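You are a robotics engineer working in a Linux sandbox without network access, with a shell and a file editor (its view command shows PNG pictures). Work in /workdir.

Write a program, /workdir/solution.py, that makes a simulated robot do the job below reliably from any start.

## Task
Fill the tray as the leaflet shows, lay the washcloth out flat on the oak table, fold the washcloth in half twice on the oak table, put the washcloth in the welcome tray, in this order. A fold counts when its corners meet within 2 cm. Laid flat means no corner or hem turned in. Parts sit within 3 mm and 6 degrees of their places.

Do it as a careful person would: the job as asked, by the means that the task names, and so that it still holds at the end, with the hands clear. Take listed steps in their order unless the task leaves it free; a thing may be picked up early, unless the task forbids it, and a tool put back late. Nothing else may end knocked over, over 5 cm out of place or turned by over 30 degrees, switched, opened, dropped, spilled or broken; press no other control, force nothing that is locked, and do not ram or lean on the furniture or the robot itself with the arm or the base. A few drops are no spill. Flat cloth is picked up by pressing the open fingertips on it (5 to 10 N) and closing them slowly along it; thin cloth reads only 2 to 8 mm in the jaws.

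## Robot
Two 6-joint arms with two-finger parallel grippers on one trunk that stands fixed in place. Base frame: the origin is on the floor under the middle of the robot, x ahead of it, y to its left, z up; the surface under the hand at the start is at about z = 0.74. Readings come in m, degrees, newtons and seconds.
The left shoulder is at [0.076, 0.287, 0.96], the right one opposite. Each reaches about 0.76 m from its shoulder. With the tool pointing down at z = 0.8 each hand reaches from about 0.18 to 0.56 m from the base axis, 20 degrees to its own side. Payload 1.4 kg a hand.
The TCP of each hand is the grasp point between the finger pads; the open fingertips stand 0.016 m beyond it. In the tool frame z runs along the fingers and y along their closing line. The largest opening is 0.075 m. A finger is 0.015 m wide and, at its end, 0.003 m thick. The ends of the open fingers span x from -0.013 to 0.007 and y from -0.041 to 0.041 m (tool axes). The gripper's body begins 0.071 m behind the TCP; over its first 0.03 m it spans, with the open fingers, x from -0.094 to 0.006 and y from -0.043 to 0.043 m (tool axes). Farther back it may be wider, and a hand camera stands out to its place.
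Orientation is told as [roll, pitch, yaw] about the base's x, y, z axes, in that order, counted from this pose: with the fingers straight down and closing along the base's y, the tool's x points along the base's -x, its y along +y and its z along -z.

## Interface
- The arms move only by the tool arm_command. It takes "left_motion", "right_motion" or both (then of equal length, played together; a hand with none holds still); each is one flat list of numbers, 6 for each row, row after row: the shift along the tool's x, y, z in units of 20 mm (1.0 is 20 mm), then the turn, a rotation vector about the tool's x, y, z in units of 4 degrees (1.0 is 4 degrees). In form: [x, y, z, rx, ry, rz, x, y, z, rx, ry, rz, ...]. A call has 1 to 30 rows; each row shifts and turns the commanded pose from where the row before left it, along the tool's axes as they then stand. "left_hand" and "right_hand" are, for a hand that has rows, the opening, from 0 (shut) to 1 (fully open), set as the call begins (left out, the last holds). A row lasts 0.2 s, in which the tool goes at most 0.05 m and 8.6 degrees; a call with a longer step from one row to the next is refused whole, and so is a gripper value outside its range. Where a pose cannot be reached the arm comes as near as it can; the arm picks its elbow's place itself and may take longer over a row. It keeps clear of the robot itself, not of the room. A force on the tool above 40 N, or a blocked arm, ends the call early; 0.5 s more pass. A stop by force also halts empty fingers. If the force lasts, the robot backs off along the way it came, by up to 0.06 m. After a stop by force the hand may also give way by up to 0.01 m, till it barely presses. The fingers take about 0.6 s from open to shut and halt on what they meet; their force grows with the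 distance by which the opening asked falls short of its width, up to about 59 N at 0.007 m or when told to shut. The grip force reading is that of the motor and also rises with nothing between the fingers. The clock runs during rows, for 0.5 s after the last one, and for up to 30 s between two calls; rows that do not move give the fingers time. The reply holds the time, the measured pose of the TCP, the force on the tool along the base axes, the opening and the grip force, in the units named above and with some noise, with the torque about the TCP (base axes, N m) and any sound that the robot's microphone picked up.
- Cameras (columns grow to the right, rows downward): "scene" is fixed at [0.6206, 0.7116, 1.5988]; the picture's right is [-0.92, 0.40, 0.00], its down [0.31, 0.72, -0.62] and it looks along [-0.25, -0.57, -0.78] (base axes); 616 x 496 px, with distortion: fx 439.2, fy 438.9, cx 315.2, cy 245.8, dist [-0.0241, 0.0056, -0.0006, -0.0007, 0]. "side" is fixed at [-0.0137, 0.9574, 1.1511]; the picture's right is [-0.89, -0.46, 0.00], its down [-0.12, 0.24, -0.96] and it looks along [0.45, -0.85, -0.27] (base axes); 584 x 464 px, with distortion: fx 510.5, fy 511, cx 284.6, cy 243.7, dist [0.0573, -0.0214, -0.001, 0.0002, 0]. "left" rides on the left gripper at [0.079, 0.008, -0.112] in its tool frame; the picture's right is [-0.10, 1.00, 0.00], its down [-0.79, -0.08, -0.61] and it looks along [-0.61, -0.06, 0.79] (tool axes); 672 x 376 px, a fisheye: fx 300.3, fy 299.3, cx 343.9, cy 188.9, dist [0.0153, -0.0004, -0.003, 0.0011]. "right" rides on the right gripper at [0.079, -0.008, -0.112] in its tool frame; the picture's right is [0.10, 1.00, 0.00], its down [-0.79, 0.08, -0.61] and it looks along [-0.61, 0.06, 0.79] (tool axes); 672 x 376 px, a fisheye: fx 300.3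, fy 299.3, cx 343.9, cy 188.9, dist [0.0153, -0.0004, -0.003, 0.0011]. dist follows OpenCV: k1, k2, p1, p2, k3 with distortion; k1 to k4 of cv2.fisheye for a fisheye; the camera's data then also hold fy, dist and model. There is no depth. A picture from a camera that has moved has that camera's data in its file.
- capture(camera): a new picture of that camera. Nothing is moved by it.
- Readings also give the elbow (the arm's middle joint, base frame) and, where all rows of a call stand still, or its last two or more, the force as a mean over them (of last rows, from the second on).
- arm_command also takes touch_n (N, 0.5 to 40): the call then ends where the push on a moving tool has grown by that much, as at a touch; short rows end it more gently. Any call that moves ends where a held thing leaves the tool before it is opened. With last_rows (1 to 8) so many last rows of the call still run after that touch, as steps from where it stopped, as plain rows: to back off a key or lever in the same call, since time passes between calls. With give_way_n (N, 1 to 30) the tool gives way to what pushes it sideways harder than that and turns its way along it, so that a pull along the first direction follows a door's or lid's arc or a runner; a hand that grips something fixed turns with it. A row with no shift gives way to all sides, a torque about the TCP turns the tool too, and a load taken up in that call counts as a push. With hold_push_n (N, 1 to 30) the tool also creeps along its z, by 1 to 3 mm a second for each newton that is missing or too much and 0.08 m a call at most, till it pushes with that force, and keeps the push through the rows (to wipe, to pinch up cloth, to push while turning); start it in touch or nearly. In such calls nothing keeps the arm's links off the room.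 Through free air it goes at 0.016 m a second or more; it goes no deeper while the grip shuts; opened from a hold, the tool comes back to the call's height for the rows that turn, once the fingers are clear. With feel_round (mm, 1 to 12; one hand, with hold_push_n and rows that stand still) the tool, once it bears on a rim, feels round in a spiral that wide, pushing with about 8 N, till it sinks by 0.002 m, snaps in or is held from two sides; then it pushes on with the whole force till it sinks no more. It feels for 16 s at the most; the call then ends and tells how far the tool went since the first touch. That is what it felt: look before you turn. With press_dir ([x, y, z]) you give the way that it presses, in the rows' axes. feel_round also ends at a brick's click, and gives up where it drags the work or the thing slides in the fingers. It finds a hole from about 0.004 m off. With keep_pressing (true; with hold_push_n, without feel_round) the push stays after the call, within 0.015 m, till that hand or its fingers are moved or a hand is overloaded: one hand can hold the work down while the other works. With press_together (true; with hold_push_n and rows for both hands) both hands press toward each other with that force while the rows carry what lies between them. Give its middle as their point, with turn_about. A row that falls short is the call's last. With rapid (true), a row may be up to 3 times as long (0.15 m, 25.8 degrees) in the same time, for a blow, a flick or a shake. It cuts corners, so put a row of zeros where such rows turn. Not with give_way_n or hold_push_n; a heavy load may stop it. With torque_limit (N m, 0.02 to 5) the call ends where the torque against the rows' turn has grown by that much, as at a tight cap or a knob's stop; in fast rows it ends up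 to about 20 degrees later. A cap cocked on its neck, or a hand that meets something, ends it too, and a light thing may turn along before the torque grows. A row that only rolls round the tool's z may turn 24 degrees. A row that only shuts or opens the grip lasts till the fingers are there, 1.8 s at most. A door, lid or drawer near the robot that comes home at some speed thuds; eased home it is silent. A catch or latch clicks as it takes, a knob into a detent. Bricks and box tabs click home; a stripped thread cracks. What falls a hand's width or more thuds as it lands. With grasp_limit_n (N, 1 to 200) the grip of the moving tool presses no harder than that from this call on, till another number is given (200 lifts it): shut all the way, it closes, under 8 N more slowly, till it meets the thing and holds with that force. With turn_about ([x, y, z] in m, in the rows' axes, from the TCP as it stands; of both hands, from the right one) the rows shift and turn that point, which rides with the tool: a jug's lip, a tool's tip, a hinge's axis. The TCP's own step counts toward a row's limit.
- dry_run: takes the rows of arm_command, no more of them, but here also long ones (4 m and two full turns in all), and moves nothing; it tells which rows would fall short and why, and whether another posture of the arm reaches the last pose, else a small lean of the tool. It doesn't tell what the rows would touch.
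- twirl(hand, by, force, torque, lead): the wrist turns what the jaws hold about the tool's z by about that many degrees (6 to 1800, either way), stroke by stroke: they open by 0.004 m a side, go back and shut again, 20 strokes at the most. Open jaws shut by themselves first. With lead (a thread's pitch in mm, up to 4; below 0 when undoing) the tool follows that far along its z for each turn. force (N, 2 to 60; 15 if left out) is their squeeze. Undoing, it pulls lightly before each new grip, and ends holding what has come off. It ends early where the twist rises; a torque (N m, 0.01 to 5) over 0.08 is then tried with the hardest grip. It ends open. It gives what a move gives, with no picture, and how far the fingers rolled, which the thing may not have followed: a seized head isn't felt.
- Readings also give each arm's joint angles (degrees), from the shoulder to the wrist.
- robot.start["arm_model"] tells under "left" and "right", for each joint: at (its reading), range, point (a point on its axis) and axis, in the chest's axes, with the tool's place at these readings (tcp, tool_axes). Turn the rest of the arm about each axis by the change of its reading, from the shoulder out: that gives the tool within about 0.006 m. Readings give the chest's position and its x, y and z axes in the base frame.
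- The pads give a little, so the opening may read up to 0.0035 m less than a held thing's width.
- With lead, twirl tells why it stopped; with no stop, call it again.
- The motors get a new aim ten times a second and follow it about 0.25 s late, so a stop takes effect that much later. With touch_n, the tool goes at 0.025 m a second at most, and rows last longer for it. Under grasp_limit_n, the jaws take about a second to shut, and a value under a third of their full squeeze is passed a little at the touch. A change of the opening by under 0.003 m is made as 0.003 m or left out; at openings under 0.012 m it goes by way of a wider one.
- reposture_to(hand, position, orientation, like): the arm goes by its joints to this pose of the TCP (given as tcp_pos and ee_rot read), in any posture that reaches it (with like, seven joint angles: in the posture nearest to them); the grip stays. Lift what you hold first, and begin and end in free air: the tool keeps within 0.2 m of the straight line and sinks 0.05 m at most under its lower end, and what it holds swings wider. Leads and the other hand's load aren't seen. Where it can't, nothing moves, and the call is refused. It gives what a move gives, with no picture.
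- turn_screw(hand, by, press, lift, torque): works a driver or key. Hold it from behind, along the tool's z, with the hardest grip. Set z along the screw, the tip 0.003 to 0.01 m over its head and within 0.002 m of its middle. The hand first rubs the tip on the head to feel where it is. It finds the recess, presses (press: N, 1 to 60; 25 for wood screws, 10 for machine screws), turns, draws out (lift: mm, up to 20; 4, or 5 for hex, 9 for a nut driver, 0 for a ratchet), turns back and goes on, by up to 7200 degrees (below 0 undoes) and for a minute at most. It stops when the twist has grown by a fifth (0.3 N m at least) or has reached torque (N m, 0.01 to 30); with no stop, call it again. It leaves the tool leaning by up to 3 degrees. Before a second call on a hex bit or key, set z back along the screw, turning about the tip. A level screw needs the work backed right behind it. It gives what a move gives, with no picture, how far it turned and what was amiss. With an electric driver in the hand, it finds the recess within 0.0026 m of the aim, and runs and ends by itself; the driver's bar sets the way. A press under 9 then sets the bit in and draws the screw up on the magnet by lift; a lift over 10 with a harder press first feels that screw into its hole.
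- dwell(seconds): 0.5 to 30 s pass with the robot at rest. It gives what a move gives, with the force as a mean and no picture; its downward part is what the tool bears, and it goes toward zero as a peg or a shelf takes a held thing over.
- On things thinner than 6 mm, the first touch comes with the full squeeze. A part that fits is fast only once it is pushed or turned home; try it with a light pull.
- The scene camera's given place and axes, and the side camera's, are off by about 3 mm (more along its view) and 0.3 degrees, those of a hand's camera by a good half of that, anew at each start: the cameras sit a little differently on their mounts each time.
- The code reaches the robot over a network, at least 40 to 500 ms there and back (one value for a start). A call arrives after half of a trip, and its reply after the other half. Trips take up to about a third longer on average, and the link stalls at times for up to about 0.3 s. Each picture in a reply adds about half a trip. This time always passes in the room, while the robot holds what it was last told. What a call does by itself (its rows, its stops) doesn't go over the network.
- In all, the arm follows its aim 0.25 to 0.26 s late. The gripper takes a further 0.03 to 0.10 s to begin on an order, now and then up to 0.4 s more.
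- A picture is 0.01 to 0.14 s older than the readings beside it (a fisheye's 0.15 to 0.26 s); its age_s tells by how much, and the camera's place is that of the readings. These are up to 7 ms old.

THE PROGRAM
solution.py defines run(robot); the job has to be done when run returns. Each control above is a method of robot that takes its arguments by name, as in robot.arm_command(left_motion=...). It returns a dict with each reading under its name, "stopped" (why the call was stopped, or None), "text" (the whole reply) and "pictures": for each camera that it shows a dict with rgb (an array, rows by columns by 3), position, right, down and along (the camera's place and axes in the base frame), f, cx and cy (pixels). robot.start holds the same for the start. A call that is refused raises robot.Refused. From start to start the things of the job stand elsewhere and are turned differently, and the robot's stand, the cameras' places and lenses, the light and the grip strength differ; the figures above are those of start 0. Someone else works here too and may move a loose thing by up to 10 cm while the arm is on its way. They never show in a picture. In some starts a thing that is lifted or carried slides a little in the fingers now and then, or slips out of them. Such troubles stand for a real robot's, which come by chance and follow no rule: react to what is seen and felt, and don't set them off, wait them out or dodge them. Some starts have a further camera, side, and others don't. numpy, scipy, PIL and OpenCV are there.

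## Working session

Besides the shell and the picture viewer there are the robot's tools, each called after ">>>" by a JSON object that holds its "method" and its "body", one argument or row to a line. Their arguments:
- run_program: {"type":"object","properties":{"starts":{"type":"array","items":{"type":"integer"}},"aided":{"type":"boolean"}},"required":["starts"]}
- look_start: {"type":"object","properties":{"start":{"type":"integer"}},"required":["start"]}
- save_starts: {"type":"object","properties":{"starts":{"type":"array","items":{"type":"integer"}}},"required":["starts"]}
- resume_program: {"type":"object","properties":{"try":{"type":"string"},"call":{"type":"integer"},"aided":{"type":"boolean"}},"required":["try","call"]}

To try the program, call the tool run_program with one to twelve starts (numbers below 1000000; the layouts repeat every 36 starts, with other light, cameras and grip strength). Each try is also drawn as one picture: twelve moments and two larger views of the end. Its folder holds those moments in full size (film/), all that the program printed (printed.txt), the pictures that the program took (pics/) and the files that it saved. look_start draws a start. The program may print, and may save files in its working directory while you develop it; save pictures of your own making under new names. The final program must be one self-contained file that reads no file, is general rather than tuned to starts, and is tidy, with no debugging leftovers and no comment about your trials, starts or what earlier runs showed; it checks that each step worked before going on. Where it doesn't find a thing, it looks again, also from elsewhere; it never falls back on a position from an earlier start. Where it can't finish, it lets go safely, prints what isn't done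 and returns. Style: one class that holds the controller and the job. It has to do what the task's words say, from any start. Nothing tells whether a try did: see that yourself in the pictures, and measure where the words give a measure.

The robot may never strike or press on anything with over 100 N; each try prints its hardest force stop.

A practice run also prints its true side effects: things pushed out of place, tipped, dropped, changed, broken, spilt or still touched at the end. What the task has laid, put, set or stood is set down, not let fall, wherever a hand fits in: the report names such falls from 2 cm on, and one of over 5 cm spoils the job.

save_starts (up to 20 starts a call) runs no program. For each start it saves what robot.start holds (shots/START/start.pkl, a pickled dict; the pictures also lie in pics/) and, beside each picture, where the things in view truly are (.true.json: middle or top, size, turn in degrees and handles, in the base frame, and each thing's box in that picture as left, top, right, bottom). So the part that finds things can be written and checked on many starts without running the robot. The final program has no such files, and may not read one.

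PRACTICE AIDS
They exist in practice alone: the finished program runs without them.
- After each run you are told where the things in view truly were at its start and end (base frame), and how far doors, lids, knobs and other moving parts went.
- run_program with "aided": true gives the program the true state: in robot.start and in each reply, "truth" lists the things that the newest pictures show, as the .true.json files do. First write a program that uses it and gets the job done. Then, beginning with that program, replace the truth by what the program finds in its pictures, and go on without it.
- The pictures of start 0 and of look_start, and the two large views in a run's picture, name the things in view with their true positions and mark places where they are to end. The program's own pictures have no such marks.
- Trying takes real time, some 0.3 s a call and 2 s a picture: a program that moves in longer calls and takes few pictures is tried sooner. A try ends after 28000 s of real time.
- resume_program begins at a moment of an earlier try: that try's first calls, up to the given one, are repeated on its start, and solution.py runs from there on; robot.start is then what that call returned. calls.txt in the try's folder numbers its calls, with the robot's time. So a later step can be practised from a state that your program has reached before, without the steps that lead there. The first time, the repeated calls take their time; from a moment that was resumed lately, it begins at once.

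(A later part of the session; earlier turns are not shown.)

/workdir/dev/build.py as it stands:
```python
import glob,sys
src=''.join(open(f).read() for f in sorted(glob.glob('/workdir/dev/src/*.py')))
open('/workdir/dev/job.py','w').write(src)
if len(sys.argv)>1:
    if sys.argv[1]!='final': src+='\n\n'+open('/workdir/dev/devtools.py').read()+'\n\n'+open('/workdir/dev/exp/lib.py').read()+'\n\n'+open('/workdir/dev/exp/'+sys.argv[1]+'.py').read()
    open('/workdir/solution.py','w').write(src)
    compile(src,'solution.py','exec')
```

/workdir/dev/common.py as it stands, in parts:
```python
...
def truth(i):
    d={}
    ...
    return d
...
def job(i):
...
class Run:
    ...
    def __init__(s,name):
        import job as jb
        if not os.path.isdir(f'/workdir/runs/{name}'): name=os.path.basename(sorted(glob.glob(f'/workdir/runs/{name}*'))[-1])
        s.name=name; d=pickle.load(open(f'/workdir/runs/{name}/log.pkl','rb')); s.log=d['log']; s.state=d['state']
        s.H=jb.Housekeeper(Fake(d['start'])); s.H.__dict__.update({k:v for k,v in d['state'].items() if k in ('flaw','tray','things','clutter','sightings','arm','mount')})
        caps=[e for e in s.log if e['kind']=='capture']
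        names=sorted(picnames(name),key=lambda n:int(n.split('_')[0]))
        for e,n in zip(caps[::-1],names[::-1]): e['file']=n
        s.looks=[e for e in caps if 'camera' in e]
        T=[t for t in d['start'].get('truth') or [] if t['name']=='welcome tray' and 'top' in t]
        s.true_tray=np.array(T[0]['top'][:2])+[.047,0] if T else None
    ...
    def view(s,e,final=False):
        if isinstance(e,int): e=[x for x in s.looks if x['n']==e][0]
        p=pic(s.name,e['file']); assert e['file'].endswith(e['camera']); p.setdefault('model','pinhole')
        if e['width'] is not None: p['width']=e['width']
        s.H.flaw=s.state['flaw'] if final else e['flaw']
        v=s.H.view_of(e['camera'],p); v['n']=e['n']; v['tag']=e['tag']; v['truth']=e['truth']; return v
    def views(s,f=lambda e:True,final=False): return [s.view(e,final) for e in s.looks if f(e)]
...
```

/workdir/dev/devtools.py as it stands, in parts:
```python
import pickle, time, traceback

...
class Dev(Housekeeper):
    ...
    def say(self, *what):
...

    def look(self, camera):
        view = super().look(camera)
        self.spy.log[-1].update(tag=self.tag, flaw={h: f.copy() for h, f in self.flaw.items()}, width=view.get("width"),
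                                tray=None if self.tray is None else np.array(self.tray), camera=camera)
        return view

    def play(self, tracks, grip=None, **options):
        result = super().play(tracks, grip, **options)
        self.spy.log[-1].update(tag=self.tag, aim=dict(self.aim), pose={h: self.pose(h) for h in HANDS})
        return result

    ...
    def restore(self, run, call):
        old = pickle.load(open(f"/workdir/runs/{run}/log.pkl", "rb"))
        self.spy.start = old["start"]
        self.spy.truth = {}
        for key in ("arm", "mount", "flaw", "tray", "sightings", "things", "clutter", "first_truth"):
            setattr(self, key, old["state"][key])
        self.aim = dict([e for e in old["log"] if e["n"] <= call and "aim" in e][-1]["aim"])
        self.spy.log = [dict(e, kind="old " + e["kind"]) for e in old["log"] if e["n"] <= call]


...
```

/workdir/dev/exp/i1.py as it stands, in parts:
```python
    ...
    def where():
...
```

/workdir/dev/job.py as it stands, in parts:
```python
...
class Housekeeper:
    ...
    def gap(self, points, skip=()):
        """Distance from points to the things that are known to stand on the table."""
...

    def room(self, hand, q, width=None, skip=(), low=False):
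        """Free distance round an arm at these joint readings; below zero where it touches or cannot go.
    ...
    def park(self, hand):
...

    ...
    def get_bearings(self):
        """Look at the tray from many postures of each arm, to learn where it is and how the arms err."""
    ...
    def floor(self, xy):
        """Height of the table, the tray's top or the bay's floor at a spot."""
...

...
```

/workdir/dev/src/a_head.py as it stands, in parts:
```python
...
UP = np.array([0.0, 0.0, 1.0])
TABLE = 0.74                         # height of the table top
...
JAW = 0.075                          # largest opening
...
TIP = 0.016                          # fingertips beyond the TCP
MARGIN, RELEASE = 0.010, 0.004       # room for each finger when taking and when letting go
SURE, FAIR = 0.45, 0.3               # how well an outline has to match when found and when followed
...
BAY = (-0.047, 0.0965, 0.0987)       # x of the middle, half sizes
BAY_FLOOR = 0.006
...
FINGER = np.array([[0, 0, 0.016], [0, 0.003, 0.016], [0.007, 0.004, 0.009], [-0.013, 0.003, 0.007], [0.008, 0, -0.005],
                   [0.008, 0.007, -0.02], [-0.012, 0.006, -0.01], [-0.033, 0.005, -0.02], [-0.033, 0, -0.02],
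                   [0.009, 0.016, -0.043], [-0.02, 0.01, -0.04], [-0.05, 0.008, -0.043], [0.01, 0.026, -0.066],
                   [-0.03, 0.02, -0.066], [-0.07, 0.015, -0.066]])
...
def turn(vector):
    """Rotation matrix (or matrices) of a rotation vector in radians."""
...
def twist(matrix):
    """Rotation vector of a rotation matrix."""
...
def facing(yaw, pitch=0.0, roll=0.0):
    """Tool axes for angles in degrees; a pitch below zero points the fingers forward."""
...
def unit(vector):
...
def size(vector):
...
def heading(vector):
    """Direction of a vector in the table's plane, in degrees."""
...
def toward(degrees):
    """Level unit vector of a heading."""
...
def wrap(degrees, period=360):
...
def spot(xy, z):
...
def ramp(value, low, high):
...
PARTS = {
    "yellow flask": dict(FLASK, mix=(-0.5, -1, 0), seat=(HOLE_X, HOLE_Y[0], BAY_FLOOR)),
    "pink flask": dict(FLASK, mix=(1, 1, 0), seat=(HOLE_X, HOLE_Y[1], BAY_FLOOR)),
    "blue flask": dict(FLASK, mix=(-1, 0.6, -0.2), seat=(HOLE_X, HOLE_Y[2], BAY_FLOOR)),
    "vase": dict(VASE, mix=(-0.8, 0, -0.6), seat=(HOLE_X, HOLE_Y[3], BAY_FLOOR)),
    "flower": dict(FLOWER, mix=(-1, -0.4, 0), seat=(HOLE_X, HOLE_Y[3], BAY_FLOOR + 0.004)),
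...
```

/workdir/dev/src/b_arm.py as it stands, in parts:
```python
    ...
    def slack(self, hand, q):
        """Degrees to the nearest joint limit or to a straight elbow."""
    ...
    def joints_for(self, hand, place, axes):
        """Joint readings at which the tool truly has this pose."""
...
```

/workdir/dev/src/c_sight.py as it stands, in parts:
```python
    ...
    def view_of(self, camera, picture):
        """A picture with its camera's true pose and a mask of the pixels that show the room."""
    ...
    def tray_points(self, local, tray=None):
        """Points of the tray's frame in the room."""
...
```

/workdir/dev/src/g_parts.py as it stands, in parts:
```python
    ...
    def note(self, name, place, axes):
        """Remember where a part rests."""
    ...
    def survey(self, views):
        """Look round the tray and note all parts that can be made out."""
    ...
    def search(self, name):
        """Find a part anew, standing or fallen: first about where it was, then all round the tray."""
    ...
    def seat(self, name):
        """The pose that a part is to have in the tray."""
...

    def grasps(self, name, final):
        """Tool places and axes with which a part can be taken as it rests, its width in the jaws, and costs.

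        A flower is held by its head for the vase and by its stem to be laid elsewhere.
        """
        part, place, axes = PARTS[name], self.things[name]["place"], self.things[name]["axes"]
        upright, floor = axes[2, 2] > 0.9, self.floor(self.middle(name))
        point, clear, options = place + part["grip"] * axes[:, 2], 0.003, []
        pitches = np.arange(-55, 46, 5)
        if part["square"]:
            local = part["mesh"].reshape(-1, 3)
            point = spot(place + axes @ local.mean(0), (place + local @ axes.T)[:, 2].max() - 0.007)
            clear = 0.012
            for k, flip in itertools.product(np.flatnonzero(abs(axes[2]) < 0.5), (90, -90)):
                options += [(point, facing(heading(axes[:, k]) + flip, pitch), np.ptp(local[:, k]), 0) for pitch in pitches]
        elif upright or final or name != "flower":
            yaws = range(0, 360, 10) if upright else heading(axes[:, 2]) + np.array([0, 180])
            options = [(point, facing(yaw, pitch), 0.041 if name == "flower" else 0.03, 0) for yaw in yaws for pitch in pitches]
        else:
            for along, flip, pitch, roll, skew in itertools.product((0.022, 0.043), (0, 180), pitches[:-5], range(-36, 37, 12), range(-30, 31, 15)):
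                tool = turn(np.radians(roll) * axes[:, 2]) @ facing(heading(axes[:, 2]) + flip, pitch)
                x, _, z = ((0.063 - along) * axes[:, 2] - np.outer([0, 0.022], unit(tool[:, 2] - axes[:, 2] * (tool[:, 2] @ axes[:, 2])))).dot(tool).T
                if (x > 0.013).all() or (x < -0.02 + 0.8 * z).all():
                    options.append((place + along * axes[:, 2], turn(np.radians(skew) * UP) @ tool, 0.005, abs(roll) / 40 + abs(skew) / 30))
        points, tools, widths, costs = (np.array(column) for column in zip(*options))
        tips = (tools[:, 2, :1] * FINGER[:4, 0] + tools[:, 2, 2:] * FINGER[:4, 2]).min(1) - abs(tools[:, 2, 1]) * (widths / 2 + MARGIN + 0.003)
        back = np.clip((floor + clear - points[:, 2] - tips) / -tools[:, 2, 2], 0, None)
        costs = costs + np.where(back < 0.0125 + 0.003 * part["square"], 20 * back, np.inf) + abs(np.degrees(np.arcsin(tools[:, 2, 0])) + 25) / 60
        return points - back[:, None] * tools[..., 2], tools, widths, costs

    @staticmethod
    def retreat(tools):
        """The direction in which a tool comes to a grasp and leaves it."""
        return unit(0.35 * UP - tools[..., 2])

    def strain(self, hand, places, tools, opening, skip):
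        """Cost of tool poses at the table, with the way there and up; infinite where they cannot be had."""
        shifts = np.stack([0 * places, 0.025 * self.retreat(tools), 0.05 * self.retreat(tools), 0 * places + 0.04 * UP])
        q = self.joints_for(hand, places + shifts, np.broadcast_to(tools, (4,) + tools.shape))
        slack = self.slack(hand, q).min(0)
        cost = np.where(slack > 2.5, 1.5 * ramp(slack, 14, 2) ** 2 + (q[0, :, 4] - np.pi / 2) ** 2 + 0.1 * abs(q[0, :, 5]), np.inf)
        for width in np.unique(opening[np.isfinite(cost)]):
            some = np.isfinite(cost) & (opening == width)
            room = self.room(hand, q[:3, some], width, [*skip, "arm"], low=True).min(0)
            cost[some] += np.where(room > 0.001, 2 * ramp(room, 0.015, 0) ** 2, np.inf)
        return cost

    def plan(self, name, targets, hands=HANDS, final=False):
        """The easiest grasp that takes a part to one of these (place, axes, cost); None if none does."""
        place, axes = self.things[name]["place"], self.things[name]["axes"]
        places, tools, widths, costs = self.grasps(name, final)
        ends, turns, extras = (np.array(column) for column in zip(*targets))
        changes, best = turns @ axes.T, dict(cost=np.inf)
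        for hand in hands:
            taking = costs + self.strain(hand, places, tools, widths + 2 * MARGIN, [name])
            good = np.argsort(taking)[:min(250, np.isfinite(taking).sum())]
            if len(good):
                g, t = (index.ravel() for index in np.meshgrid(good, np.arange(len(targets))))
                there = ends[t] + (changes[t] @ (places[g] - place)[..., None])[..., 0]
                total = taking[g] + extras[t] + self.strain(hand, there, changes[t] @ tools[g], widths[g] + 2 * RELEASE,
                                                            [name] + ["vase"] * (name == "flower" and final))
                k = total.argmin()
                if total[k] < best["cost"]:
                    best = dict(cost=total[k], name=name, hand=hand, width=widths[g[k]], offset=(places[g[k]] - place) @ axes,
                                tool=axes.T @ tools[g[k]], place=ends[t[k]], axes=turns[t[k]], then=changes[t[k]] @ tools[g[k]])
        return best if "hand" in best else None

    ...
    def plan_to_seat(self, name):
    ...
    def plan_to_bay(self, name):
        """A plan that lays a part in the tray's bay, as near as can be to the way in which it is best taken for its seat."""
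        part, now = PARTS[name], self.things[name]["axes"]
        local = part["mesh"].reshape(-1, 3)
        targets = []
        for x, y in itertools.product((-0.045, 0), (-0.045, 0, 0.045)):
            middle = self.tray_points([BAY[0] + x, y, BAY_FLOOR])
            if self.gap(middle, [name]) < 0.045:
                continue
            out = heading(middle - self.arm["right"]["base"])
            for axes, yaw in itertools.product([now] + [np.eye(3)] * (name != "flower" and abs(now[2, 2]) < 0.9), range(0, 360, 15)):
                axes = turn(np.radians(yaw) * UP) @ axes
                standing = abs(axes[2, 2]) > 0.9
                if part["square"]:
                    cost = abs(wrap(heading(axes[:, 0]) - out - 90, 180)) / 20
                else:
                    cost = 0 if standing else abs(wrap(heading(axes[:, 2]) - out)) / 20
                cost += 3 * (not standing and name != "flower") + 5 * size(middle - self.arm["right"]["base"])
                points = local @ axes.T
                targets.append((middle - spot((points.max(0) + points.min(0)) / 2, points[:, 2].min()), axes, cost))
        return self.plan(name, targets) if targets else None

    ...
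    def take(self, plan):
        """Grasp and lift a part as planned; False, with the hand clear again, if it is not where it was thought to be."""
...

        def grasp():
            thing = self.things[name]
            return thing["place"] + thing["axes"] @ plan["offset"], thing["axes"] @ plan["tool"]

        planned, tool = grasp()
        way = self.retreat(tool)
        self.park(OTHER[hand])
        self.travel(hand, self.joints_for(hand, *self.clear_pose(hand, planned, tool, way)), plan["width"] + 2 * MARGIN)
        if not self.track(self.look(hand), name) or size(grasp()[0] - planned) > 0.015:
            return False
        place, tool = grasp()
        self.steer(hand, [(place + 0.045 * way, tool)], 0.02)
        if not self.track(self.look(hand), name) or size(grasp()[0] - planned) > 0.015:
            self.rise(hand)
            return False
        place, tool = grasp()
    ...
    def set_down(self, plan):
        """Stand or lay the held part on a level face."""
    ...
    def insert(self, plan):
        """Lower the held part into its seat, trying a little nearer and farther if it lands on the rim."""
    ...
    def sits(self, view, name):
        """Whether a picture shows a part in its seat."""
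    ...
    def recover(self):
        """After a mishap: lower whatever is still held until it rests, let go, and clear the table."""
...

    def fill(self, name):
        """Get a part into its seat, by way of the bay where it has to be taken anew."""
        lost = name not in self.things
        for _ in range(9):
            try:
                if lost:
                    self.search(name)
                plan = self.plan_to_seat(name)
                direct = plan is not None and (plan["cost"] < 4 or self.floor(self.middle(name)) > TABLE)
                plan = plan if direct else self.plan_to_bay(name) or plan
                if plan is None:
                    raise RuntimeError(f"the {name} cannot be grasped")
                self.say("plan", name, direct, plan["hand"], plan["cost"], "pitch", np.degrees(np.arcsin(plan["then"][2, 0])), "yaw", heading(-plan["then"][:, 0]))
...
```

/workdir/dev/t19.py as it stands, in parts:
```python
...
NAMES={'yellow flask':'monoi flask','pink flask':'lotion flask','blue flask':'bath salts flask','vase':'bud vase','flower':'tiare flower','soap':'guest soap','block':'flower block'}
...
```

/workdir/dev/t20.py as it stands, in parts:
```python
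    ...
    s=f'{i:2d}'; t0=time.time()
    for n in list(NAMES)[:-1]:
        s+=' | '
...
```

```bash
cd /workdir/dev; python3 - <<'E'
s=open('src/g_parts.py').read()
s=s.replace('''[np.eye(3)] * (name != "flower" and abs(now[2, 2]) < 0.9)''','''[np.eye(3)] * int(name != "flower" and now[2, 2] < 0.9)''')
s=s.replace('''            yaws = range(0, 360, 10) if upright else heading(axes[:, 2]) + np.array([0, 180])
''','''            yaws = range(0, 360, 10) if upright else heading(axes[:, 2]) + np.array([0] if final else [0, 180])
''')
s=s.replace('''                total = taking[g] + extras[t] + self.strain(hand, there, changes[t] @ tools[g], widths[g] + 2 * RELEASE,
                                                            [name] + ["vase"] * (name == "flower" and final))
''','''                then = changes[t] @ tools[g]
                total = taking[g] + extras[t] + self.strain(hand, there, then, widths[g] + 2 * RELEASE,
                                                            [name] + ["vase"] * (name == "flower" and final))
                if final:
                    total += ramp(abs(wrap(heading(then[:, :, 1].T) - 110)), 20, 120) * 4 + 4 * ramp(then[:, 2, 0], -0.25, 0.1)
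''')
s=s.replace("then=changes[t[k]] @ tools[g[k]])","then=then[k])")
open('src/g_parts.py','w').write(s)
E
python3 build.py; timeout 550 python3 t20.py
```

```text
 0 | r0.0 p-25 y24 | r0.9 p-15 y1 | r0.6 p-25 y-5 | r0.9 p-35 y2 | r3.3>r1.8 p-65 y-0 | r3.0>r0.7 p-15 y-0 3s
 1 | r0.0 p-25 y19 | r0.5 p-25 y-3 | r0.7 p-25 y4 | r0.8 p-30 y4 | FAIL | r0.5 p-25 y-0 1s
 2 | r0.0 p-25 y4 | r0.6 p-25 y4 | r0.5 p-25 y-0 | r0.7 p-25 y-4 | r6.5>r1.9 p-65 y-10 | r0.3 p-25 y-0 3s
 3 | r0.0 p-25 y13 | r0.5 p-25 y-1 | r0.5 p-25 y-1 | r0.6 p-25 y-4 | r5.3>r1.8 p-65 y-10 | r1.3 p-40 y-0 3s
 4 | r0.0 p-25 y26 | r0.7 p-20 y3 | r0.6 p-25 y-3 | r1.0 p-40 y14 | l3.9 p-65 y-20 | r0.3 p-25 y-0 2s
 5 | r0.0 p-25 y11 | r0.5 p-25 y-2 | r0.5 p-25 y-1 | r0.6 p-25 y3 | r2.8>r1.8 p-65 y-0 | FAIL 2s
 6 | r0.2 p-35 y13 | r0.6 p-25 y2 | r0.5 p-25 y1 | r0.7 p-30 y-2 | r2.2>r1.8 p-65 y-0 | r0.5 p-25 y-0 3s
 7 | r0.0 p-25 y6 | r0.5 p-25 y-1 | r0.6 p-25 y-0 | r0.7 p-25 y-4 | r4.1>r1.8 p-65 y-10 | r0.4 p-25 y-0 4s
 8 | r0.0 p-25 y14 | r0.5 p-25 y-4 | r0.6 p-25 y-4 | r0.5 p-25 y-0 | r2.5>r1.8 p-65 y-10 | r0.5 p-35 y-0 5s
 9 | r0.0 p-25 y19 | r0.6 p-20 y-1 | r0.6 p-25 y4 | r0.6 p-25 y3 | r3.3>r1.8 p-65 y-0 | r0.8 p-20 y-0 5s
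10 | r0.0 p-25 y12 | r0.6 p-25 y-2 | r0.5 p-25 y-4 | r0.8 p-30 y5 | r6.3>r1.8 p-65 y-10 | r0.5 p-20 y-0 3s
11 | r0.0 p-25 y18 | r0.5 p-25 y-1 | r0.6 p-25 y3 | r0.9 p-45 y16 | r3.1>r1.8 p-65 y-0 | r3.7 p-25 y90 3s
12 | r0.0 p-25 y31 | r0.7 p-20 y-2 | r0.5 p-25 y-3 | r1.5 p-40 y12 | l3.0>r1.8 p-65 y-0 | r0.6 p-30 y-0 2s
13 | r0.0 p-25 y20 | r0.6 p-25 y-5 | r0.5 p-25 y-1 | r0.6 p-25 y2 | l4.3>r1.9 p-60 y-10 | r1.0 p-40 y-0 4s
14 | r0.0 p-25 y30 | r0.8 p-20 y-2 | r0.5 p-25 y-0 | r1.8 p-55 y33 | l2.5 p-65 y-10 | r2.0 p-45 y-0 2s
15 | r0.0 p-25 y3 | r0.5 p-25 y-0 | r0.5 p-25 y-5 | r0.7 p-25 y-4 | r2.4>r1.9 p-65 y-10 | r1.4 p-25 y-0 4s
16 | r0.0 p-25 y18 | r0.5 p-25 y-4 | r0.5 p-25 y1 | r0.7 p-30 y-2 | r8.3>r1.8 p-65 y-0 | r0.6 p-40 y-0 2s
17 | r0.0 p-25 y20 | r0.8 p-25 y-4 | r0.6 p-25 y3 | r0.7 p-25 y-5 | l4.4>r1.8 p-65 y-0 | r0.4 p-25 y-0 3s
18 | r0.0 p-25 y8 | r0.5 p-25 y-1 | r0.8 p-40 y-0 | r0.8 p-30 y5 | r3.8>r1.8 p-65 y-0 | r1.3 p-40 y-0 2s
19 | r0.2 p-35 y28 | r0.7 p-20 y3 | r0.6 p-25 y-5 | r0.6 p-20 y-3 | l2.5>r1.8 p-65 y-0 | r0.6 p-25 y-0 3s
20 | r0.3 p-40 y25 | r0.6 p-25 y-4 | r0.5 p-25 y-3 | r0.8 p-30 y3 | l3.0>r1.8 p-65 y-0 | r0.7 p-30 y-0 2s
21 | r0.0 p-25 y20 | r0.7 p-15 y1 | r0.6 p-20 y-0 | r0.8 p-30 y-0 | l4.0>r1.8 p-65 y-0 | r0.6 p-25 y-0 3s
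22 | r0.0 p-25 y12 | r0.6 p-25 y3 | r0.5 p-25 y3 | r0.6 p-25 y3 | FAIL | r3.6>r0.2 p-25 y-0 2s
23 | r0.3 p-30 y15 | r0.5 p-25 y3 | r0.5 p-25 y2 | r0.7 p-25 y-5 | r4.7>r1.8 p-65 y-0 | r0.4 p-25 y-0 2s
24 | r0.1 p-30 y22 | r0.6 p-25 y5 | r0.7 p-30 y3 | r0.6 p-25 y1 | FAIL | FAIL 1s
25 | r0.0 p-25 y15 | r0.6 p-25 y-5 | r0.6 p-25 y-1 | r0.8 p-25 y4 | r3.1 p-60 y-10 | r1.7 p-20 y-0 2s
26 | r0.0 p-25 y18 | r0.6 p-25 y4 | r0.5 p-25 y-0 | r0.5 p-25 y-0 | l4.0>r1.8 p-65 y-0 | FAIL 2s
27 | r0.0 p-25 y18 | r0.7 p-25 y-4 | r0.5 p-25 y-4 | r0.9 p-45 y14 | r1.9 p-65 y-0 | r0.6 p-25 y0 1s
28 | r0.0 p-25 y6 | r0.5 p-25 y-3 | r0.5 p-25 y-2 | r0.8 p-30 y4 | FAIL | r1.0 p-45 y-0 1s
29 | r0.1 p-25 y20 | r0.5 p-25 y-2 | r0.6 p-25 y-2 | r1.3 p-40 y13 | r2.5>r1.8 p-65 y-0 | r0.4 p-25 y-0 2s
30 | r0.0 p-25 y18 | r0.5 p-25 y2 | r0.5 p-25 y-4 | r0.6 p-25 y-3 | FAIL | r3.7 p-25 y90 2s
31 | r0.0 p-25 y5 | r0.5 p-25 y-0 | r0.5 p-25 y-1 | r0.9 p-40 y18 | FAIL | FAIL 1s
32 | r0.0 p-25 y20 | r0.9 p-20 y-3 | r0.5 p-25 y-4 | r0.9 p-45 y17 | r1.0 p-30 y33 | r2.6 p-30 y0 3s
33 | r0.0 p-25 y19 | r0.7 p-25 y-4 | r0.5 p-25 y-3 | r0.9 p-35 y3 | r2.6>r1.8 p-65 y-0 | r0.6 p-25 y-0 2s
34 | r0.0 p-25 y12 | r0.5 p-25 y-1 | r0.5 p-25 y-3 | r0.8 p-30 y3 | r6.6>r1.9 p-60 y-10 | r2.8>r0.2 p-25 y-0 2s
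35 | r0.2 p-35 y20 | r0.5 p-25 y-2 | r0.5 p-25 y-2 | r0.7 p-25 y4 | FAIL | FAIL 2s
```

```bash
cd /workdir/dev; cat > t21.py <<'E'
from common import *; from job import *
H=job(1)
H.tray=np.array([.48,-.6,0]);
for r in (0.55,0.6,0.63,0.66,0.7,0.73):
    p=np.array([.06+r,-.3,TABLE+.016]); s=f'{r}: '
    for roll in (0,15,30,45):
        best=-1
        for yaw in range(0,91,5):
            R=facing(yaw,np.arange(-60,30,5.),-roll); 
            ok=False
            for sg in (1,-1):
                R=facing(yaw,np.arange(-55,30,5.),sg*roll)
                q=H.joints_for('right',p+np.array([[[0,0,0]],[[0,0,.04]]])+0*R[...,0],np.array([R,R]))
                ok|=(H.slack('right',q).min(0)>3).any()
            if ok: best=yaw
        s+=f' roll{roll}: yaw<={best}'
    print(s)
E
python3 t21.py
```

```text
0.55:  roll0: yaw<=75 roll15: yaw<=90 roll30: yaw<=90 roll45: yaw<=90
0.6:  roll0: yaw<=60 roll15: yaw<=80 roll30: yaw<=90 roll45: yaw<=90
0.63:  roll0: yaw<=50 roll15: yaw<=75 roll30: yaw<=90 roll45: yaw<=90
0.66:  roll0: yaw<=40 roll15: yaw<=65 roll30: yaw<=85 roll45: yaw<=90
0.7:  roll0: yaw<=10 roll15: yaw<=40 roll30: yaw<=65 roll45: yaw<=90
0.73:  roll0: yaw<=-1 roll15: yaw<=-1 roll30: yaw<=-1 roll45: yaw<=70
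```

```bash
cd /workdir/dev; python3 - <<'E'
s=open('src/g_parts.py').read()
s=s.replace('''            for k, flip in itertools.product(np.flatnonzero(abs(axes[2]) < 0.5), (90, -90)):
                options += [(point, facing(heading(axes[:, k]) + flip, pitch), np.ptp(local[:, k]), 0) for pitch in pitches]
''','''            level = np.flatnonzero(abs(axes[2]) < 0.5)
            for k, flip, skew in itertools.product(level, (90, -90), [0] if final or name == "block" else (-22, -11, 0, 11, 22)):
                width = np.ptp(local @ axes.T @ toward(heading(axes[:, k]) + skew)).round(3)
                options += [(point, facing(heading(axes[:, k]) + flip + skew, pitch), width, abs(skew) / 15) for pitch in pitches]
''')
s=s.replace('''            room = self.room(hand, q[:3, some], width, [*skip, "arm"], low=True).min(0)
            cost[some] += np.where(room > 0.001, 2 * ramp(room, 0.015, 0) ** 2, np.inf)
        return cost
''','''            room = self.room(hand, q[:3, some], min(width, JAW), [*skip, "arm"], low=True).min(0)
            cost[some] += np.where(room > 0.001, 2 * ramp(room, 0.015, 0) ** 2, np.inf)
        return cost + 2 * ramp(tools[:, 2, 0], -0.7, -0.92)
''')
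s=s.replace('''        for x, y in itertools.product((-0.045, 0), (-0.045, 0, 0.045)):
            middle = self.tray_points([BAY[0] + x, y, BAY_FLOOR])
            if self.gap(middle, [name]) < 0.045:
                continue
''','''        for x, y in itertools.product((-0.09, -0.045), (-0.045, 0.045, -0.155)):
            middle = self.tray_points([x, y, BAY_FLOOR * (y > -0.1)])
            if self.gap(middle, [name]) < 0.045:
                continue
''')
s=s.replace('''+ 5 * size(middle - self.arm["right"]["base"])''','''+ 5 * size(middle[:2] - self.arm["right"]["base"][:2]) + 3 * (y < -0.1)''')
a=s.index("    def fill(self, name):")
s=s[:a]+'''    def choose(self, name, earlier=()):
        """The next plan for a part: to its seat if that is easy once the earlier parts are seated, else to the bay."""
        things = dict(self.things)
        for other in earlier:
            self.note(other, *self.seat(other))
        direct = self.plan_to_seat(name)
        self.things = things
        if direct is not None and direct["cost"] < (5 if self.floor(self.middle(name)) > TABLE else 2.5):
            return direct
        return self.plan_to_bay(name) or direct

    def fill(self, name, earlier=()):
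        """Get a part into its seat; while earlier parts are to come first, only to where they will not be in its way."""
        lost = name not in self.things
        for _ in range(9):
            try:
                if lost:
                    self.search(name)
                plan = self.choose(name, earlier)
                if earlier and (plan is None or plan["final"]):
                    return
                if plan is None:
                    raise RuntimeError(f"the {name} cannot be grasped")
                self.say("plan", name, plan["final"], plan["hand"], plan["cost"], "pitch", np.degrees(np.arcsin(plan["then"][2, 0])), "yaw", heading(-plan["then"][:, 0]))
                lost = not self.take(plan)
                if not lost and not plan["final"]:
                    self.set_down(plan)
                elif not lost:
                    if self.sits(self.insert(plan), name):
                        self.seated.append(name)
                        return self.note(name, *self.seat(name))
                    lost = True
            except RuntimeError as trouble:
                self.say(trouble)
                self.recover()
                lost = True
        if not earlier:
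            raise RuntimeError(f"the {name} is not in its place")

    def fill_tray(self):
        order = [name for name in PARTS if "seat" in PARTS[name]]
        for k in range(len(order) - 1, 0, -1):
            self.fill(order[k], order[:k])
        for name in order:
            self.fill(name)
'''
s=s.replace("best = dict(cost=total[k], name=name,","best = dict(cost=total[k], final=final, name=name,")
open('src/g_parts.py','w').write(s)
s=open('t20.py').read()
s=s[:s.index("    for n in list(NAMES)[:-1]:")]+'''    order=list(NAMES)[:-1]
    def do(n,earlier):
        s=''
        for k in range(4):
            p=H.choose(n,earlier)
            if earlier and (p is None or p['final']): return s and f' {n[:4]}:'+s+('?' if p is None else '')
            if p is None: return s+'FAIL'
            if p['final']: return s+f"{p['hand'][0]}{p['cost']:.1f} p{np.degrees(np.arcsin(p['then'][2,0])):.0f} y{heading(-p['then'][:,0]):.0f}"
            s+=f"{p['hand'][0]}{p['cost']:.1f}>"; H.note(n,p['place'],p['axes'])
        return s+'LOOP'
    for k in range(5,0,-1): s+=do(order[k],order[:k])
    for n in order:
        r=do(n,()); H.note(n,*H.seat(n))
        if n in order[3:] or 'FAIL' in r or '>' in r: s+=' | '+r
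    print(s,flush=True)
'''
open('t20.py','w').write(s)
E
python3 build.py; timeout 570 python3 t20.py
```

```text
 0 soap:r1.9> flow:r2.1> | r0.9 p-35 y2 | r3.1 p-55 y-0 | r0.7 p-15 y-0
 1 | r0.8 p-30 y4 | FAIL | r0.5 p-25 y-0
 2 flow:r6.1> | r0.7 p-25 y-4 | r2.4 p-40 y40 | r0.3 p-25 y-0
 3 flow:r4.9> | r0.6 p-25 y-4 | r2.4 p-45 y10 | r1.2 p-40 y-0
 4 flow:r1.8> | r1.0 p-40 y14 | r3.8 p-65 y-0 | r0.3 p-25 y-0
 5 soap:r2.2> flow:r2.5> | r0.6 p-25 y3 | r3.4 p-60 y-10 | r0.2 p-25 y-0
 6 flow:r1.9> | r0.7 p-30 y-2 | r3.1 p-50 y-0 | r0.5 p-25 y-0
 7 flow:l3.7> | r0.7 p-25 y-4 | r3.8 p-65 y-10 | r0.4 p-25 y-0
 8 flow:r2.0> | r0.5 p-25 y-0 | r3.8 p-65 y-10 | r0.5 p-35 y-0
 9 flow:r2.1> | r0.6 p-25 y3 | r3.7 p-65 y-0 | r0.8 p-20 y-0
10 flow:r5.9> | r0.8 p-30 y5 | r2.3 p-45 y10 | r0.5 p-20 y-0
11 soap:r1.8> flow:r2.9> | r1.0 p-40 y16 | r3.9 p-65 y-0 | r0.9 p-15 y-0
12 flow:l2.9> | r1.5 p-40 y12 | r4.4 p-70 y50 | r0.6 p-30 y-0
13 flow:l3.9> | r0.6 p-25 y2 | r2.5 p-45 y50 | r1.0 p-40 y-0
14 flow:l2.5> vase:l1.3> | r0.7 p-25 y3 | r3.5 p-60 y-0 | r2.1 p-45 y-0
15 flow:r2.0> | r0.7 p-25 y-4 | r3.8 p-65 y-10 | r1.4 p-25 y-0
16 flow:r5.4> | r0.7 p-30 y-2 | r3.1 p-55 y-10 | r0.6 p-40 y-0
17 flow:l4.1> | r0.7 p-25 y-5 | r3.1 p-55 y-0 | r0.4 p-25 y-0
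18 flow:r2.0> | r0.8 p-30 y5 | r3.0 p-55 y-10 | r1.3 p-40 y-0
19 flow:l2.2> | r0.6 p-20 y-3 | r3.1 p-55 y-0 | r0.6 p-25 y-0
20 flow:l2.7> | r0.8 p-30 y3 | r3.4 p-60 y-0 | r0.7 p-30 y-0
21 flow:l3.7> | r0.8 p-30 y-0 | r3.1 p-55 y-0 | r0.6 p-25 y-0
22 soap:r3.3> flow:r3.8> | r0.6 p-25 y3 | r3.7 p-65 y-0 | r0.2 p-25 y-0
23 flow:r2.1> | r0.7 p-25 y-5 | r3.0 p-55 y-10 | r0.4 p-25 y-0
24 soap:r3.2> flow:r4.0> | r0.6 p-25 y1 | r3.7 p-65 y-0 | r0.3 p-25 y-0
25 flow:l3.8> | r0.8 p-25 y4 | r2.4 p-45 y10 | r1.7 p-20 y-0
26 soap:r2.6> flow:l3.8> | r0.5 p-25 y-0 | r3.2 p-55 y-10 | r0.2 p-25 y-0
27 | r1.0 p-40 y14 | r2.4 p-40 y40 | r0.6 p-25 y0
28 | r0.8 p-30 y4 | FAIL | r1.1 p-45 y-0
29 flow:r2.3> | r1.3 p-40 y13 | r3.2 p-55 y-10 | r0.4 p-25 y-0
30 soap:r2.3> | r0.6 p-25 y-3 | FAIL | r0.2 p-25 y-0
31 soap:r3.2> | r0.9 p-40 y18 | FAIL | r0.2 p-25 y-0
32 soap:l1.9> | r1.0 p-40 y17 | r1.0 p-30 y33 | r0.8 p-15 y0
33 flow:r2.3> | r0.9 p-35 y3 | r3.7 p-65 y-0 | r0.6 p-25 y-0
34 soap:r2.1> flow:r5.3> | r0.8 p-30 y3 | r2.9 p-50 y-10 | r0.2 p-25 y-0
35 soap:r2.0> | r0.7 p-25 y4 | FAIL | r0.2 p-25 y-0
```

```bash
cd /workdir/dev; cat > t22.py <<'E'
from common import *; from job import *
H=job(1)
for t in ((.38,-.125),(.38,-.325),(.48,-.175),(.48,-.275)):
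    H.tray=np.r_[t,0]; H.backdrop=t[0]+.34; H.things={}
    for n in list(PARTS)[:4]: H.note(n,*H.seat(n))
    print(t,'      ',' '.join(f'{y:4d}' for y in range(-120,121,15)))
    for x,y in itertools.product((-.09,-.045),(-.045,.045)):
        m=H.tray_points([x,y,BAY_FLOOR]); out=heading(m-H.arm['right']['base']); s=''
        for d in range(-120,121,15):
            A=turn([0,0,np.radians(out+d)])@turn([0,np.radians(75),0]); p=m-.033*A[:,2]; p[2]=m[2]+.0025
            c=H.strain('right',(p+.064*A[:,2])[None],facing(out+d,30)[None],np.array([.061]),[])[0]
            s+=f' {c:4.1f}'
        print(f'   {x:6.3f},{y:6.3f}   ',s)
E
python3 t22.py
```

```text
(0.38, -0.125)        -120 -105  -90  -75  -60  -45  -30  -15    0   15   30   45   60   75   90  105  120
   -0.090,-0.045      0.4  0.4  0.3  0.2  0.2  0.1  0.3  0.7  0.8  0.6  0.3  0.1  0.2  0.2  0.3  1.8  inf
   -0.090, 0.045      0.4  0.4  0.3  0.3  0.2  1.1  inf  inf  inf  inf  inf  1.1  0.2  0.2  1.4  inf  inf
   -0.045,-0.045      0.4  0.4  0.3  0.3  0.2  inf  inf  inf  inf  inf  inf  0.6  0.2  0.2  0.3  0.4  0.4
   -0.045, 0.045      0.4  0.4  0.3  inf  inf  inf  inf  inf  inf  inf  inf  inf  0.8  0.3  0.3  0.4  0.9
(0.38, -0.325)        -120 -105  -90  -75  -60  -45  -30  -15    0   15   30   45   60   75   90  105  120
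   -0.090,-0.045      inf  0.3  0.3  0.2  0.2  0.1  0.1  0.1  0.2  0.1  0.1  0.1  0.2  0.2  0.3  0.4  0.4
   -0.090, 0.045      0.4  0.3  0.3  0.2  0.1  0.1  0.1  0.0  0.1  0.0  0.1  0.1  0.1  0.2  0.3  0.3  0.4
   -0.045,-0.045      0.4  0.4  0.3  0.2  0.2  0.2  0.8  inf  inf  inf  inf  inf  0.2  0.2  0.3  0.4  0.4
   -0.045, 0.045      0.4  0.4  0.3  0.2  0.2  1.3  inf  inf  inf  inf  0.6  0.1  0.2  0.2  0.3  0.4  0.4
(0.48, -0.175)        -120 -105  -90  -75  -60  -45  -30  -15    0   15   30   45   60   75   90  105  120
   -0.090,-0.045      0.4  0.4  0.3  0.3  0.4  inf  inf  inf  inf  inf  inf  inf  0.4  0.3  0.3  0.4  0.4
   -0.090, 0.045      0.4  0.4  0.4  0.3  inf  inf  inf  inf  inf  inf  inf  inf  inf  0.3  0.3  0.4  0.4
   -0.045,-0.045      0.4  0.4  0.4  0.3  inf  inf  inf  inf  inf  inf  inf  inf  inf  0.3  0.3  0.4  0.4
   -0.045, 0.045      0.4  0.4  0.4  0.9  inf  inf  inf  inf  inf  inf  inf  inf  inf  0.9  0.4  0.4  0.4
(0.48, -0.275)        -120 -105  -90  -75  -60  -45  -30  -15    0   15   30   45   60   75   90  105  120
   -0.090,-0.045      0.4  0.4  0.3  0.3  0.3  inf  inf  inf  inf  inf  inf  inf  0.3  0.3  0.3  0.4  0.4
   -0.090, 0.045      0.4  0.4  0.3  0.3  0.4  inf  inf  inf  inf  inf  inf  inf  0.4  0.3  0.3  0.4  0.4
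   -0.045,-0.045      0.4  0.4  0.3  0.3  inf  inf  inf  inf  inf  inf  inf  inf  inf  0.3  0.3  0.4  0.4
   -0.045, 0.045      0.4  0.4  0.3  0.3  inf  inf  inf  inf  inf  inf  inf  inf  inf  0.3  0.3  0.4  0.4
```

```bash
cd /workdir/dev; python3 - <<'E'
s=open('src/g_parts.py').read()
a=s.index("    def grasps("); b=s.index("    @staticmethod\n    def retreat")
s=s[:a]+'''    def grasps(self, name, final):
        """Tool places and axes with which a part can be taken as it rests, its widths, the openings, and costs.

        A flower is held by its head for the vase and by its stem to be laid elsewhere. Skewed jaws turn a part as they shut.
        """
        part, place, axes = PARTS[name], self.things[name]["place"], self.things[name]["axes"]
        along, pitches = axes[:, 2], np.arange(-55, 46, 5)
        point, clear, options = place + part["grip"] * along, 0.003, []
        if part["square"]:
            points = place + part["mesh"].reshape(-1, 3) @ axes.T
            point, clear = spot(points.mean(0), points[:, 2].max() - 0.007), 0.012
            skews = [0] if final or name == "block" else (-22, -11, 0, 11, 22)
            for across, flip, skew in itertools.product(axes.T[abs(axes[2]) < 0.5], (90, -90), skews):
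                opening = min(JAW, round(np.ptp(points @ toward(heading(across) + skew)) + 0.02, 3))
                options += [(point, facing(heading(across) + flip + skew, pitch), round(np.ptp(points @ across), 3), opening,
                             abs(skew) / 15) for pitch in pitches]
        elif along[2] > 0.9 or final or name != "flower":
            width = 0.041 if name == "flower" else 0.03
            yaws = range(0, 360, 10) if along[2] > 0.9 else heading(along) + np.array([0] if final else [0, 180])
            options = [(point, facing(yaw, pitch), width, width + 0.02, 0) for yaw in yaws for pitch in pitches]
        else:
            clear = 0.001
            for at, flip, pitch, roll in itertools.product((0.022, 0.045), (0, 180), pitches[:-5], range(-45, 46, 15)):
                tool = turn(np.radians(roll) * along) @ facing(heading(along) + flip, pitch)
                rim = 0.022 * unit(along * (tool[:, 2] @ along) - tool[:, 2])
                x, _, z = (((0.063 - at) * along + np.array([0 * rim, rim])) @ tool).T
                if (x > 0.012).all() or (x < 0.8 * z - 0.02).all():
                    options += [(place + at * along, turn(np.radians(skew) * UP) @ tool, 0.005, 0.024 - abs(roll) / 15000,
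                                 abs(roll) / 35 + abs(skew) / 30) for skew in range(-30, 31, 15)]
        points, tools, widths, openings, costs = (np.array(column) for column in zip(*options))
        tips = (tools[:, 2, :1] * FINGER[:4, 0] + tools[:, 2, 2:] * FINGER[:4, 2]).min(1) - abs(tools[:, 2, 1]) * (openings / 2 + 0.003)
        back = np.clip((self.floor(self.middle(name)) + clear - points[:, 2] - tips) / -tools[:, 2, 2], 0, None)
        costs = costs + np.where(back < 0.011 + 0.004 * part["square"], 20 * back, np.inf)
        costs += abs(np.degrees(np.arcsin(tools[:, 2, 0])) + 25) / 60 * (along[2] > 0.9 or not final)
        return points - back[:, None] * tools[..., 2], tools, widths, openings, costs

'''+s[b:]
s=s.replace("places, tools, widths, costs = self.grasps(name, final)","places, tools, widths, openings, costs = self.grasps(name, final)")
s=s.replace("self.strain(hand, places, tools, widths + 2 * MARGIN, [name])","self.strain(hand, places, tools, openings, [name])")
s=s.replace("hand=hand, width=widths[g[k]], offset=(places[g[k]] - place) @ axes,\n                                tool=","hand=hand, width=widths[g[k]], opening=openings[g[k]],\n                                offset=(places[g[k]] - place) @ axes, tool=")
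s=s.replace('plan["width"] + 2 * MARGIN','plan["opening"]').replace("min(width, JAW), [*skip","width, [*skip")
s=s.replace('''                if part["square"]:
                    cost = abs(wrap(heading(axes[:, 0]) - out - 90, 180)) / 20
                else:
                    cost = 0 if standing else abs(wrap(heading(axes[:, 2]) - out)) / 20
''','''                lengthwise = axes[:, 0 if part["square"] else 2]
                cost = abs(wrap(heading(lengthwise) - out - 90, 180)) / 15 * (lengthwise[2] < 0.9)
''')
open('src/g_parts.py','w').write(s)
s=open('src/a_head.py').read()
s=s.replace("MARGIN, RELEASE = 0.010, 0.004       # room for each finger when taking and when letting go","RELEASE = 0.004                      # how far each finger opens to let a part go")
open('src/a_head.py','w').write(s)
E
python3 build.py; timeout 570 python3 t20.py
```

```text
 0 soap:r1.9> flow:r2.5> | r0.9 p-35 y2 | r2.2 p-40 y40 | r0.7 p-15 y-0
 1 | r0.8 p-30 y4 | FAIL | r0.5 p-25 y-0
 2 flow:r1.9> | r0.7 p-25 y-4 | r1.5 p-40 y40 | r0.3 p-25 y-0
 3 flow:r1.9> | r0.6 p-25 y-4 | r1.4 p-40 y40 | r1.2 p-40 y-0
 4 flow:l1.8> | r1.0 p-40 y14 | r1.3 p-40 y40 | r0.3 p-25 y-0
 5 soap:r2.3> flow:l2.6> | r0.6 p-25 y3 | r3.8 p-65 y-0 | r0.2 p-25 y-0
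 6 flow:l2.3> | r0.7 p-30 y-2 | r1.4 p-40 y40 | r0.5 p-25 y-0
 7 flow:l1.9> | r0.7 p-25 y-4 | r1.6 p-40 y40 | r0.4 p-25 y-0
 8 flow:l1.7> | r0.5 p-25 y-0 | r1.4 p-40 y40 | r0.5 p-35 y-0
 9 flow:r2.4> | r0.6 p-25 y3 | r1.4 p-40 y40 | r0.8 p-20 y-0
10 flow:r3.4> | r0.8 p-30 y5 | r1.5 p-40 y40 | r0.5 p-20 y-0
11 soap:r1.8> flow:r3.0> | r1.0 p-40 y16 | r1.5 p-40 y40 | r0.9 p-15 y-0
12 flow:l2.1> | r1.5 p-40 y12 | r1.2 p-35 y40 | r0.6 p-30 y-0
13 flow:l2.8> | r0.6 p-25 y2 | r1.4 p-40 y40 | r1.0 p-40 y-0
14 flow:l1.9> vase:l1.6> | r0.6 p-20 y-2 | r1.3 p-40 y40 | r2.1 p-45 y-0
15 flow:r2.1> | r0.7 p-25 y-4 | r1.5 p-40 y40 | r1.4 p-25 y-0
16 flow:r4.5> | r0.7 p-30 y-2 | r1.3 p-35 y40 | r0.6 p-40 y-0
17 flow:r2.4> | r0.7 p-25 y-5 | r1.4 p-40 y40 | r0.4 p-25 y-0
18 flow:r2.5> | r0.8 p-30 y5 | r1.5 p-40 y40 | r1.3 p-40 y-0
19 flow:l1.7> | r0.6 p-20 y-3 | r1.3 p-40 y40 | r0.6 p-25 y-0
20 flow:l2.1> | r0.8 p-30 y3 | r1.3 p-40 y40 | r0.7 p-30 y-0
21 flow:l3.5> | r0.8 p-30 y-0 | r1.1 p-35 y40 | r0.6 p-25 y-0
22 soap:r3.4> flow:r4.2> | r0.6 p-25 y3 | r3.9 p-65 y-0 | r0.2 p-25 y-0
23 flow:r2.1> | r0.7 p-25 y-5 | r1.5 p-40 y40 | r0.4 p-25 y-0
24 soap:r3.3> flow:r4.3> | r0.6 p-25 y1 | r1.3 p-40 y40 | r0.3 p-25 y-0
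25 flow:l1.8> | r0.8 p-25 y4 | r1.5 p-40 y40 | r1.7 p-20 y-0
26 soap:r2.6> flow:l1.9> | r0.5 p-25 y-0 | r1.4 p-40 y40 | r0.2 p-25 y-0
27 | r1.0 p-40 y14 | r1.3 p-35 y40 | r0.6 p-25 y0
28 flow:l8.1> | r0.8 p-30 y4 | r1.5 p-35 y40 | r1.1 p-45 y-0
29 flow:l2.3> | r1.3 p-40 y13 | r1.4 p-40 y40 | r0.4 p-25 y-0
30 soap:r2.4> flow:l10.3>r2.4> | r0.6 p-25 y-3 | r3.8 p-65 y-0 | r0.2 p-25 y-0
31 soap:r3.3> | r0.9 p-40 y18 | FAIL | r0.2 p-25 y-0
32 soap:l2.0> | r1.0 p-40 y17 | r1.0 p-30 y33 | r0.8 p-15 y0
33 flow:l3.0> | r0.9 p-35 y3 | r1.4 p-40 y40 | r0.6 p-25 y-0
34 soap:r2.1> flow:r3.9> | r0.8 p-30 y3 | r2.1 p-45 y50 | r0.2 p-25 y-0
35 soap:r2.0> | r0.7 p-25 y4 | FAIL | r0.2 p-25 y-0
```

```bash
cd /workdir/dev; python3 - <<'E'
s=open('src/g_parts.py').read()
s=s.replace('''        elif along[2] > 0.9 or final or name != "flower":
''','''        else:
''').replace('''            options = [(point, facing(yaw, pitch), width, width + 0.02, 0) for yaw in yaws for pitch in pitches]
        else:
''','''            cost = name == "flower" and not final
            options = [(point, facing(yaw, pitch), width, width + 0.02, cost) for yaw in yaws for pitch in pitches]
        if name == "flower" and along[2] < 0.9 and not final:
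''').replace("itertools.product((0.022, 0.045), (0, 180)","itertools.product((0.014, 0.024, 0.045), (0, 180)").replace("np.where(back < 0.011 + 0.004 * part[\"square\"], 20 * back, np.inf)","np.where(back < 0.012 + 0.003 * part[\"square\"], 60 * back, np.inf)")
open('src/g_parts.py','w').write(s)
s=open('devtools.py').read()
s=s.replace('''        for key in ("arm", "mount", "flaw", "tray", "sightings", "things", "clutter", "first_truth"):
            setattr(self, key, old["state"][key])
''','''        for key in ("arm", "mount", "flaw", "tray", "sightings", "first_truth", "oak", "backdrop"):
            if key in old["state"]:
                setattr(self, key, old["state"][key])
        self.__dict__.update([e for e in old["log"] if e["n"] <= call + 1 and "mind" in e][-1]["mind"] if "oak" in old["state"] else {})
''')
s=s.replace('''        result = super().play(tracks, grip, **options)
        self.spy.log[-1].update(tag=self.tag,''','''        mind, first = self.mind(), len(self.spy.log)
        result = super().play(tracks, grip, **options)
        self.spy.log[first].update(mind=mind)
        self.spy.log[-1].update(tag=self.tag,''')
s=s.replace('''camera=camera)
        return view
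''','''camera=camera, mind=self.mind())
        return view

    def mind(self):
        return copy.deepcopy({k: v for k, v in self.__dict__.items() if k in ("things", "seated", "load", "busy", "tray", "home")})

    def take(self, plan):
        self.tag = "take " + plan["name"]
        return super().take(plan)

    def carry(self, plan):
        self.tag = ("seat " if plan["final"] else "lay ") + plan["name"]
        return super().carry(plan)

    def search(self, name):
        self.tag = "search " + name
        self.say("search", name)
        return super().search(name)

    def track(self, view, name, *a):
        was = self.things[name]["place"]
        ok = super().track(view, name, *a)
        t = view_truth(self, name)
        self.say("  track", name, ok, ((self.things[name]["place"] - was) * 1000).round(1), "err", None if t is None else ((self.things[name]["place"] + self.things[name]["axes"][:, 2] * HALF.get(name, 0.039) - t) * 1000).round(1))
        return ok

    def check_load(self, view):
        was = dict(self.load)
        super().check_load(view)
        self.say("  load", ((self.load["place"] - was["place"]) * 1000).round(1), np.degrees(twist(self.load["axes"] @ was["axes"].T)).round(1), "w", self.width(was["hand"]) * 1000)
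''')
s=s.replace("import pickle, time, traceback","""import pickle, time, traceback, copy
NAMES = {'yellow flask': 'monoi flask', 'pink flask': 'lotion flask', 'blue flask': 'bath salts flask', 'vase': 'bud vase', 'flower': 'tiare flower', 'soap': 'guest soap', 'block': 'flower block'}
HALF = {'vase': .024, 'flower': .0335, 'soap': .012, 'block': .014}


def view_truth(H, name):
    T = H.spy.log[-1].get("truth") or {}
    if NAMES[name] in T and "welcome tray" in H.spy.truth:
        t = H.spy.truth["welcome tray"]
        return H.tray_points((np.array(T[NAMES[name]]["centre"]) - spot(t["centre"], TABLE)) @ turn([0, 0, np.radians(t["yaw"] + 90)]))
""")
open('devtools.py','w').write(s)
s=open('common.py').read()
s=s.replace("('flaw','tray','things','clutter','sightings','arm','mount')","('flaw','tray','things','sightings','arm','mount','backdrop')")
s=s.replace("        v=s.H.view_of(e['camera'],p);","        if 'mind' in e: s.H.__dict__.update(__import__('copy').deepcopy(e['mind']))\n        v=s.H.view_of(e['camera'],p);")
open('common.py','w').write(s)
E
cat > exp/parts.py <<'E'
def experiment(H):
    H.tag = "cal"
    views = H.get_bearings()
    H.tag = "survey"
    H.survey(views)
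    H.say("found", list(H.things))
    H.fill_tray()
    H.park("right")
    H.look("scene")
    T = H.spy.truth; t = T["welcome tray"]
    print("seated", len(H.seated), *[f"{n[:4]} {((np.array(T[NAMES[n]]['centre']) - spot(t['centre'], TABLE) - PARTS[n]['seat'] - HALF.get(n, .039) * UP) * 1000).round().astype(int)} {T[NAMES[n]]['tilt']}" for n in list(PARTS)[:6]])
E
python3 build.py parts
```

```text
(no output)
```

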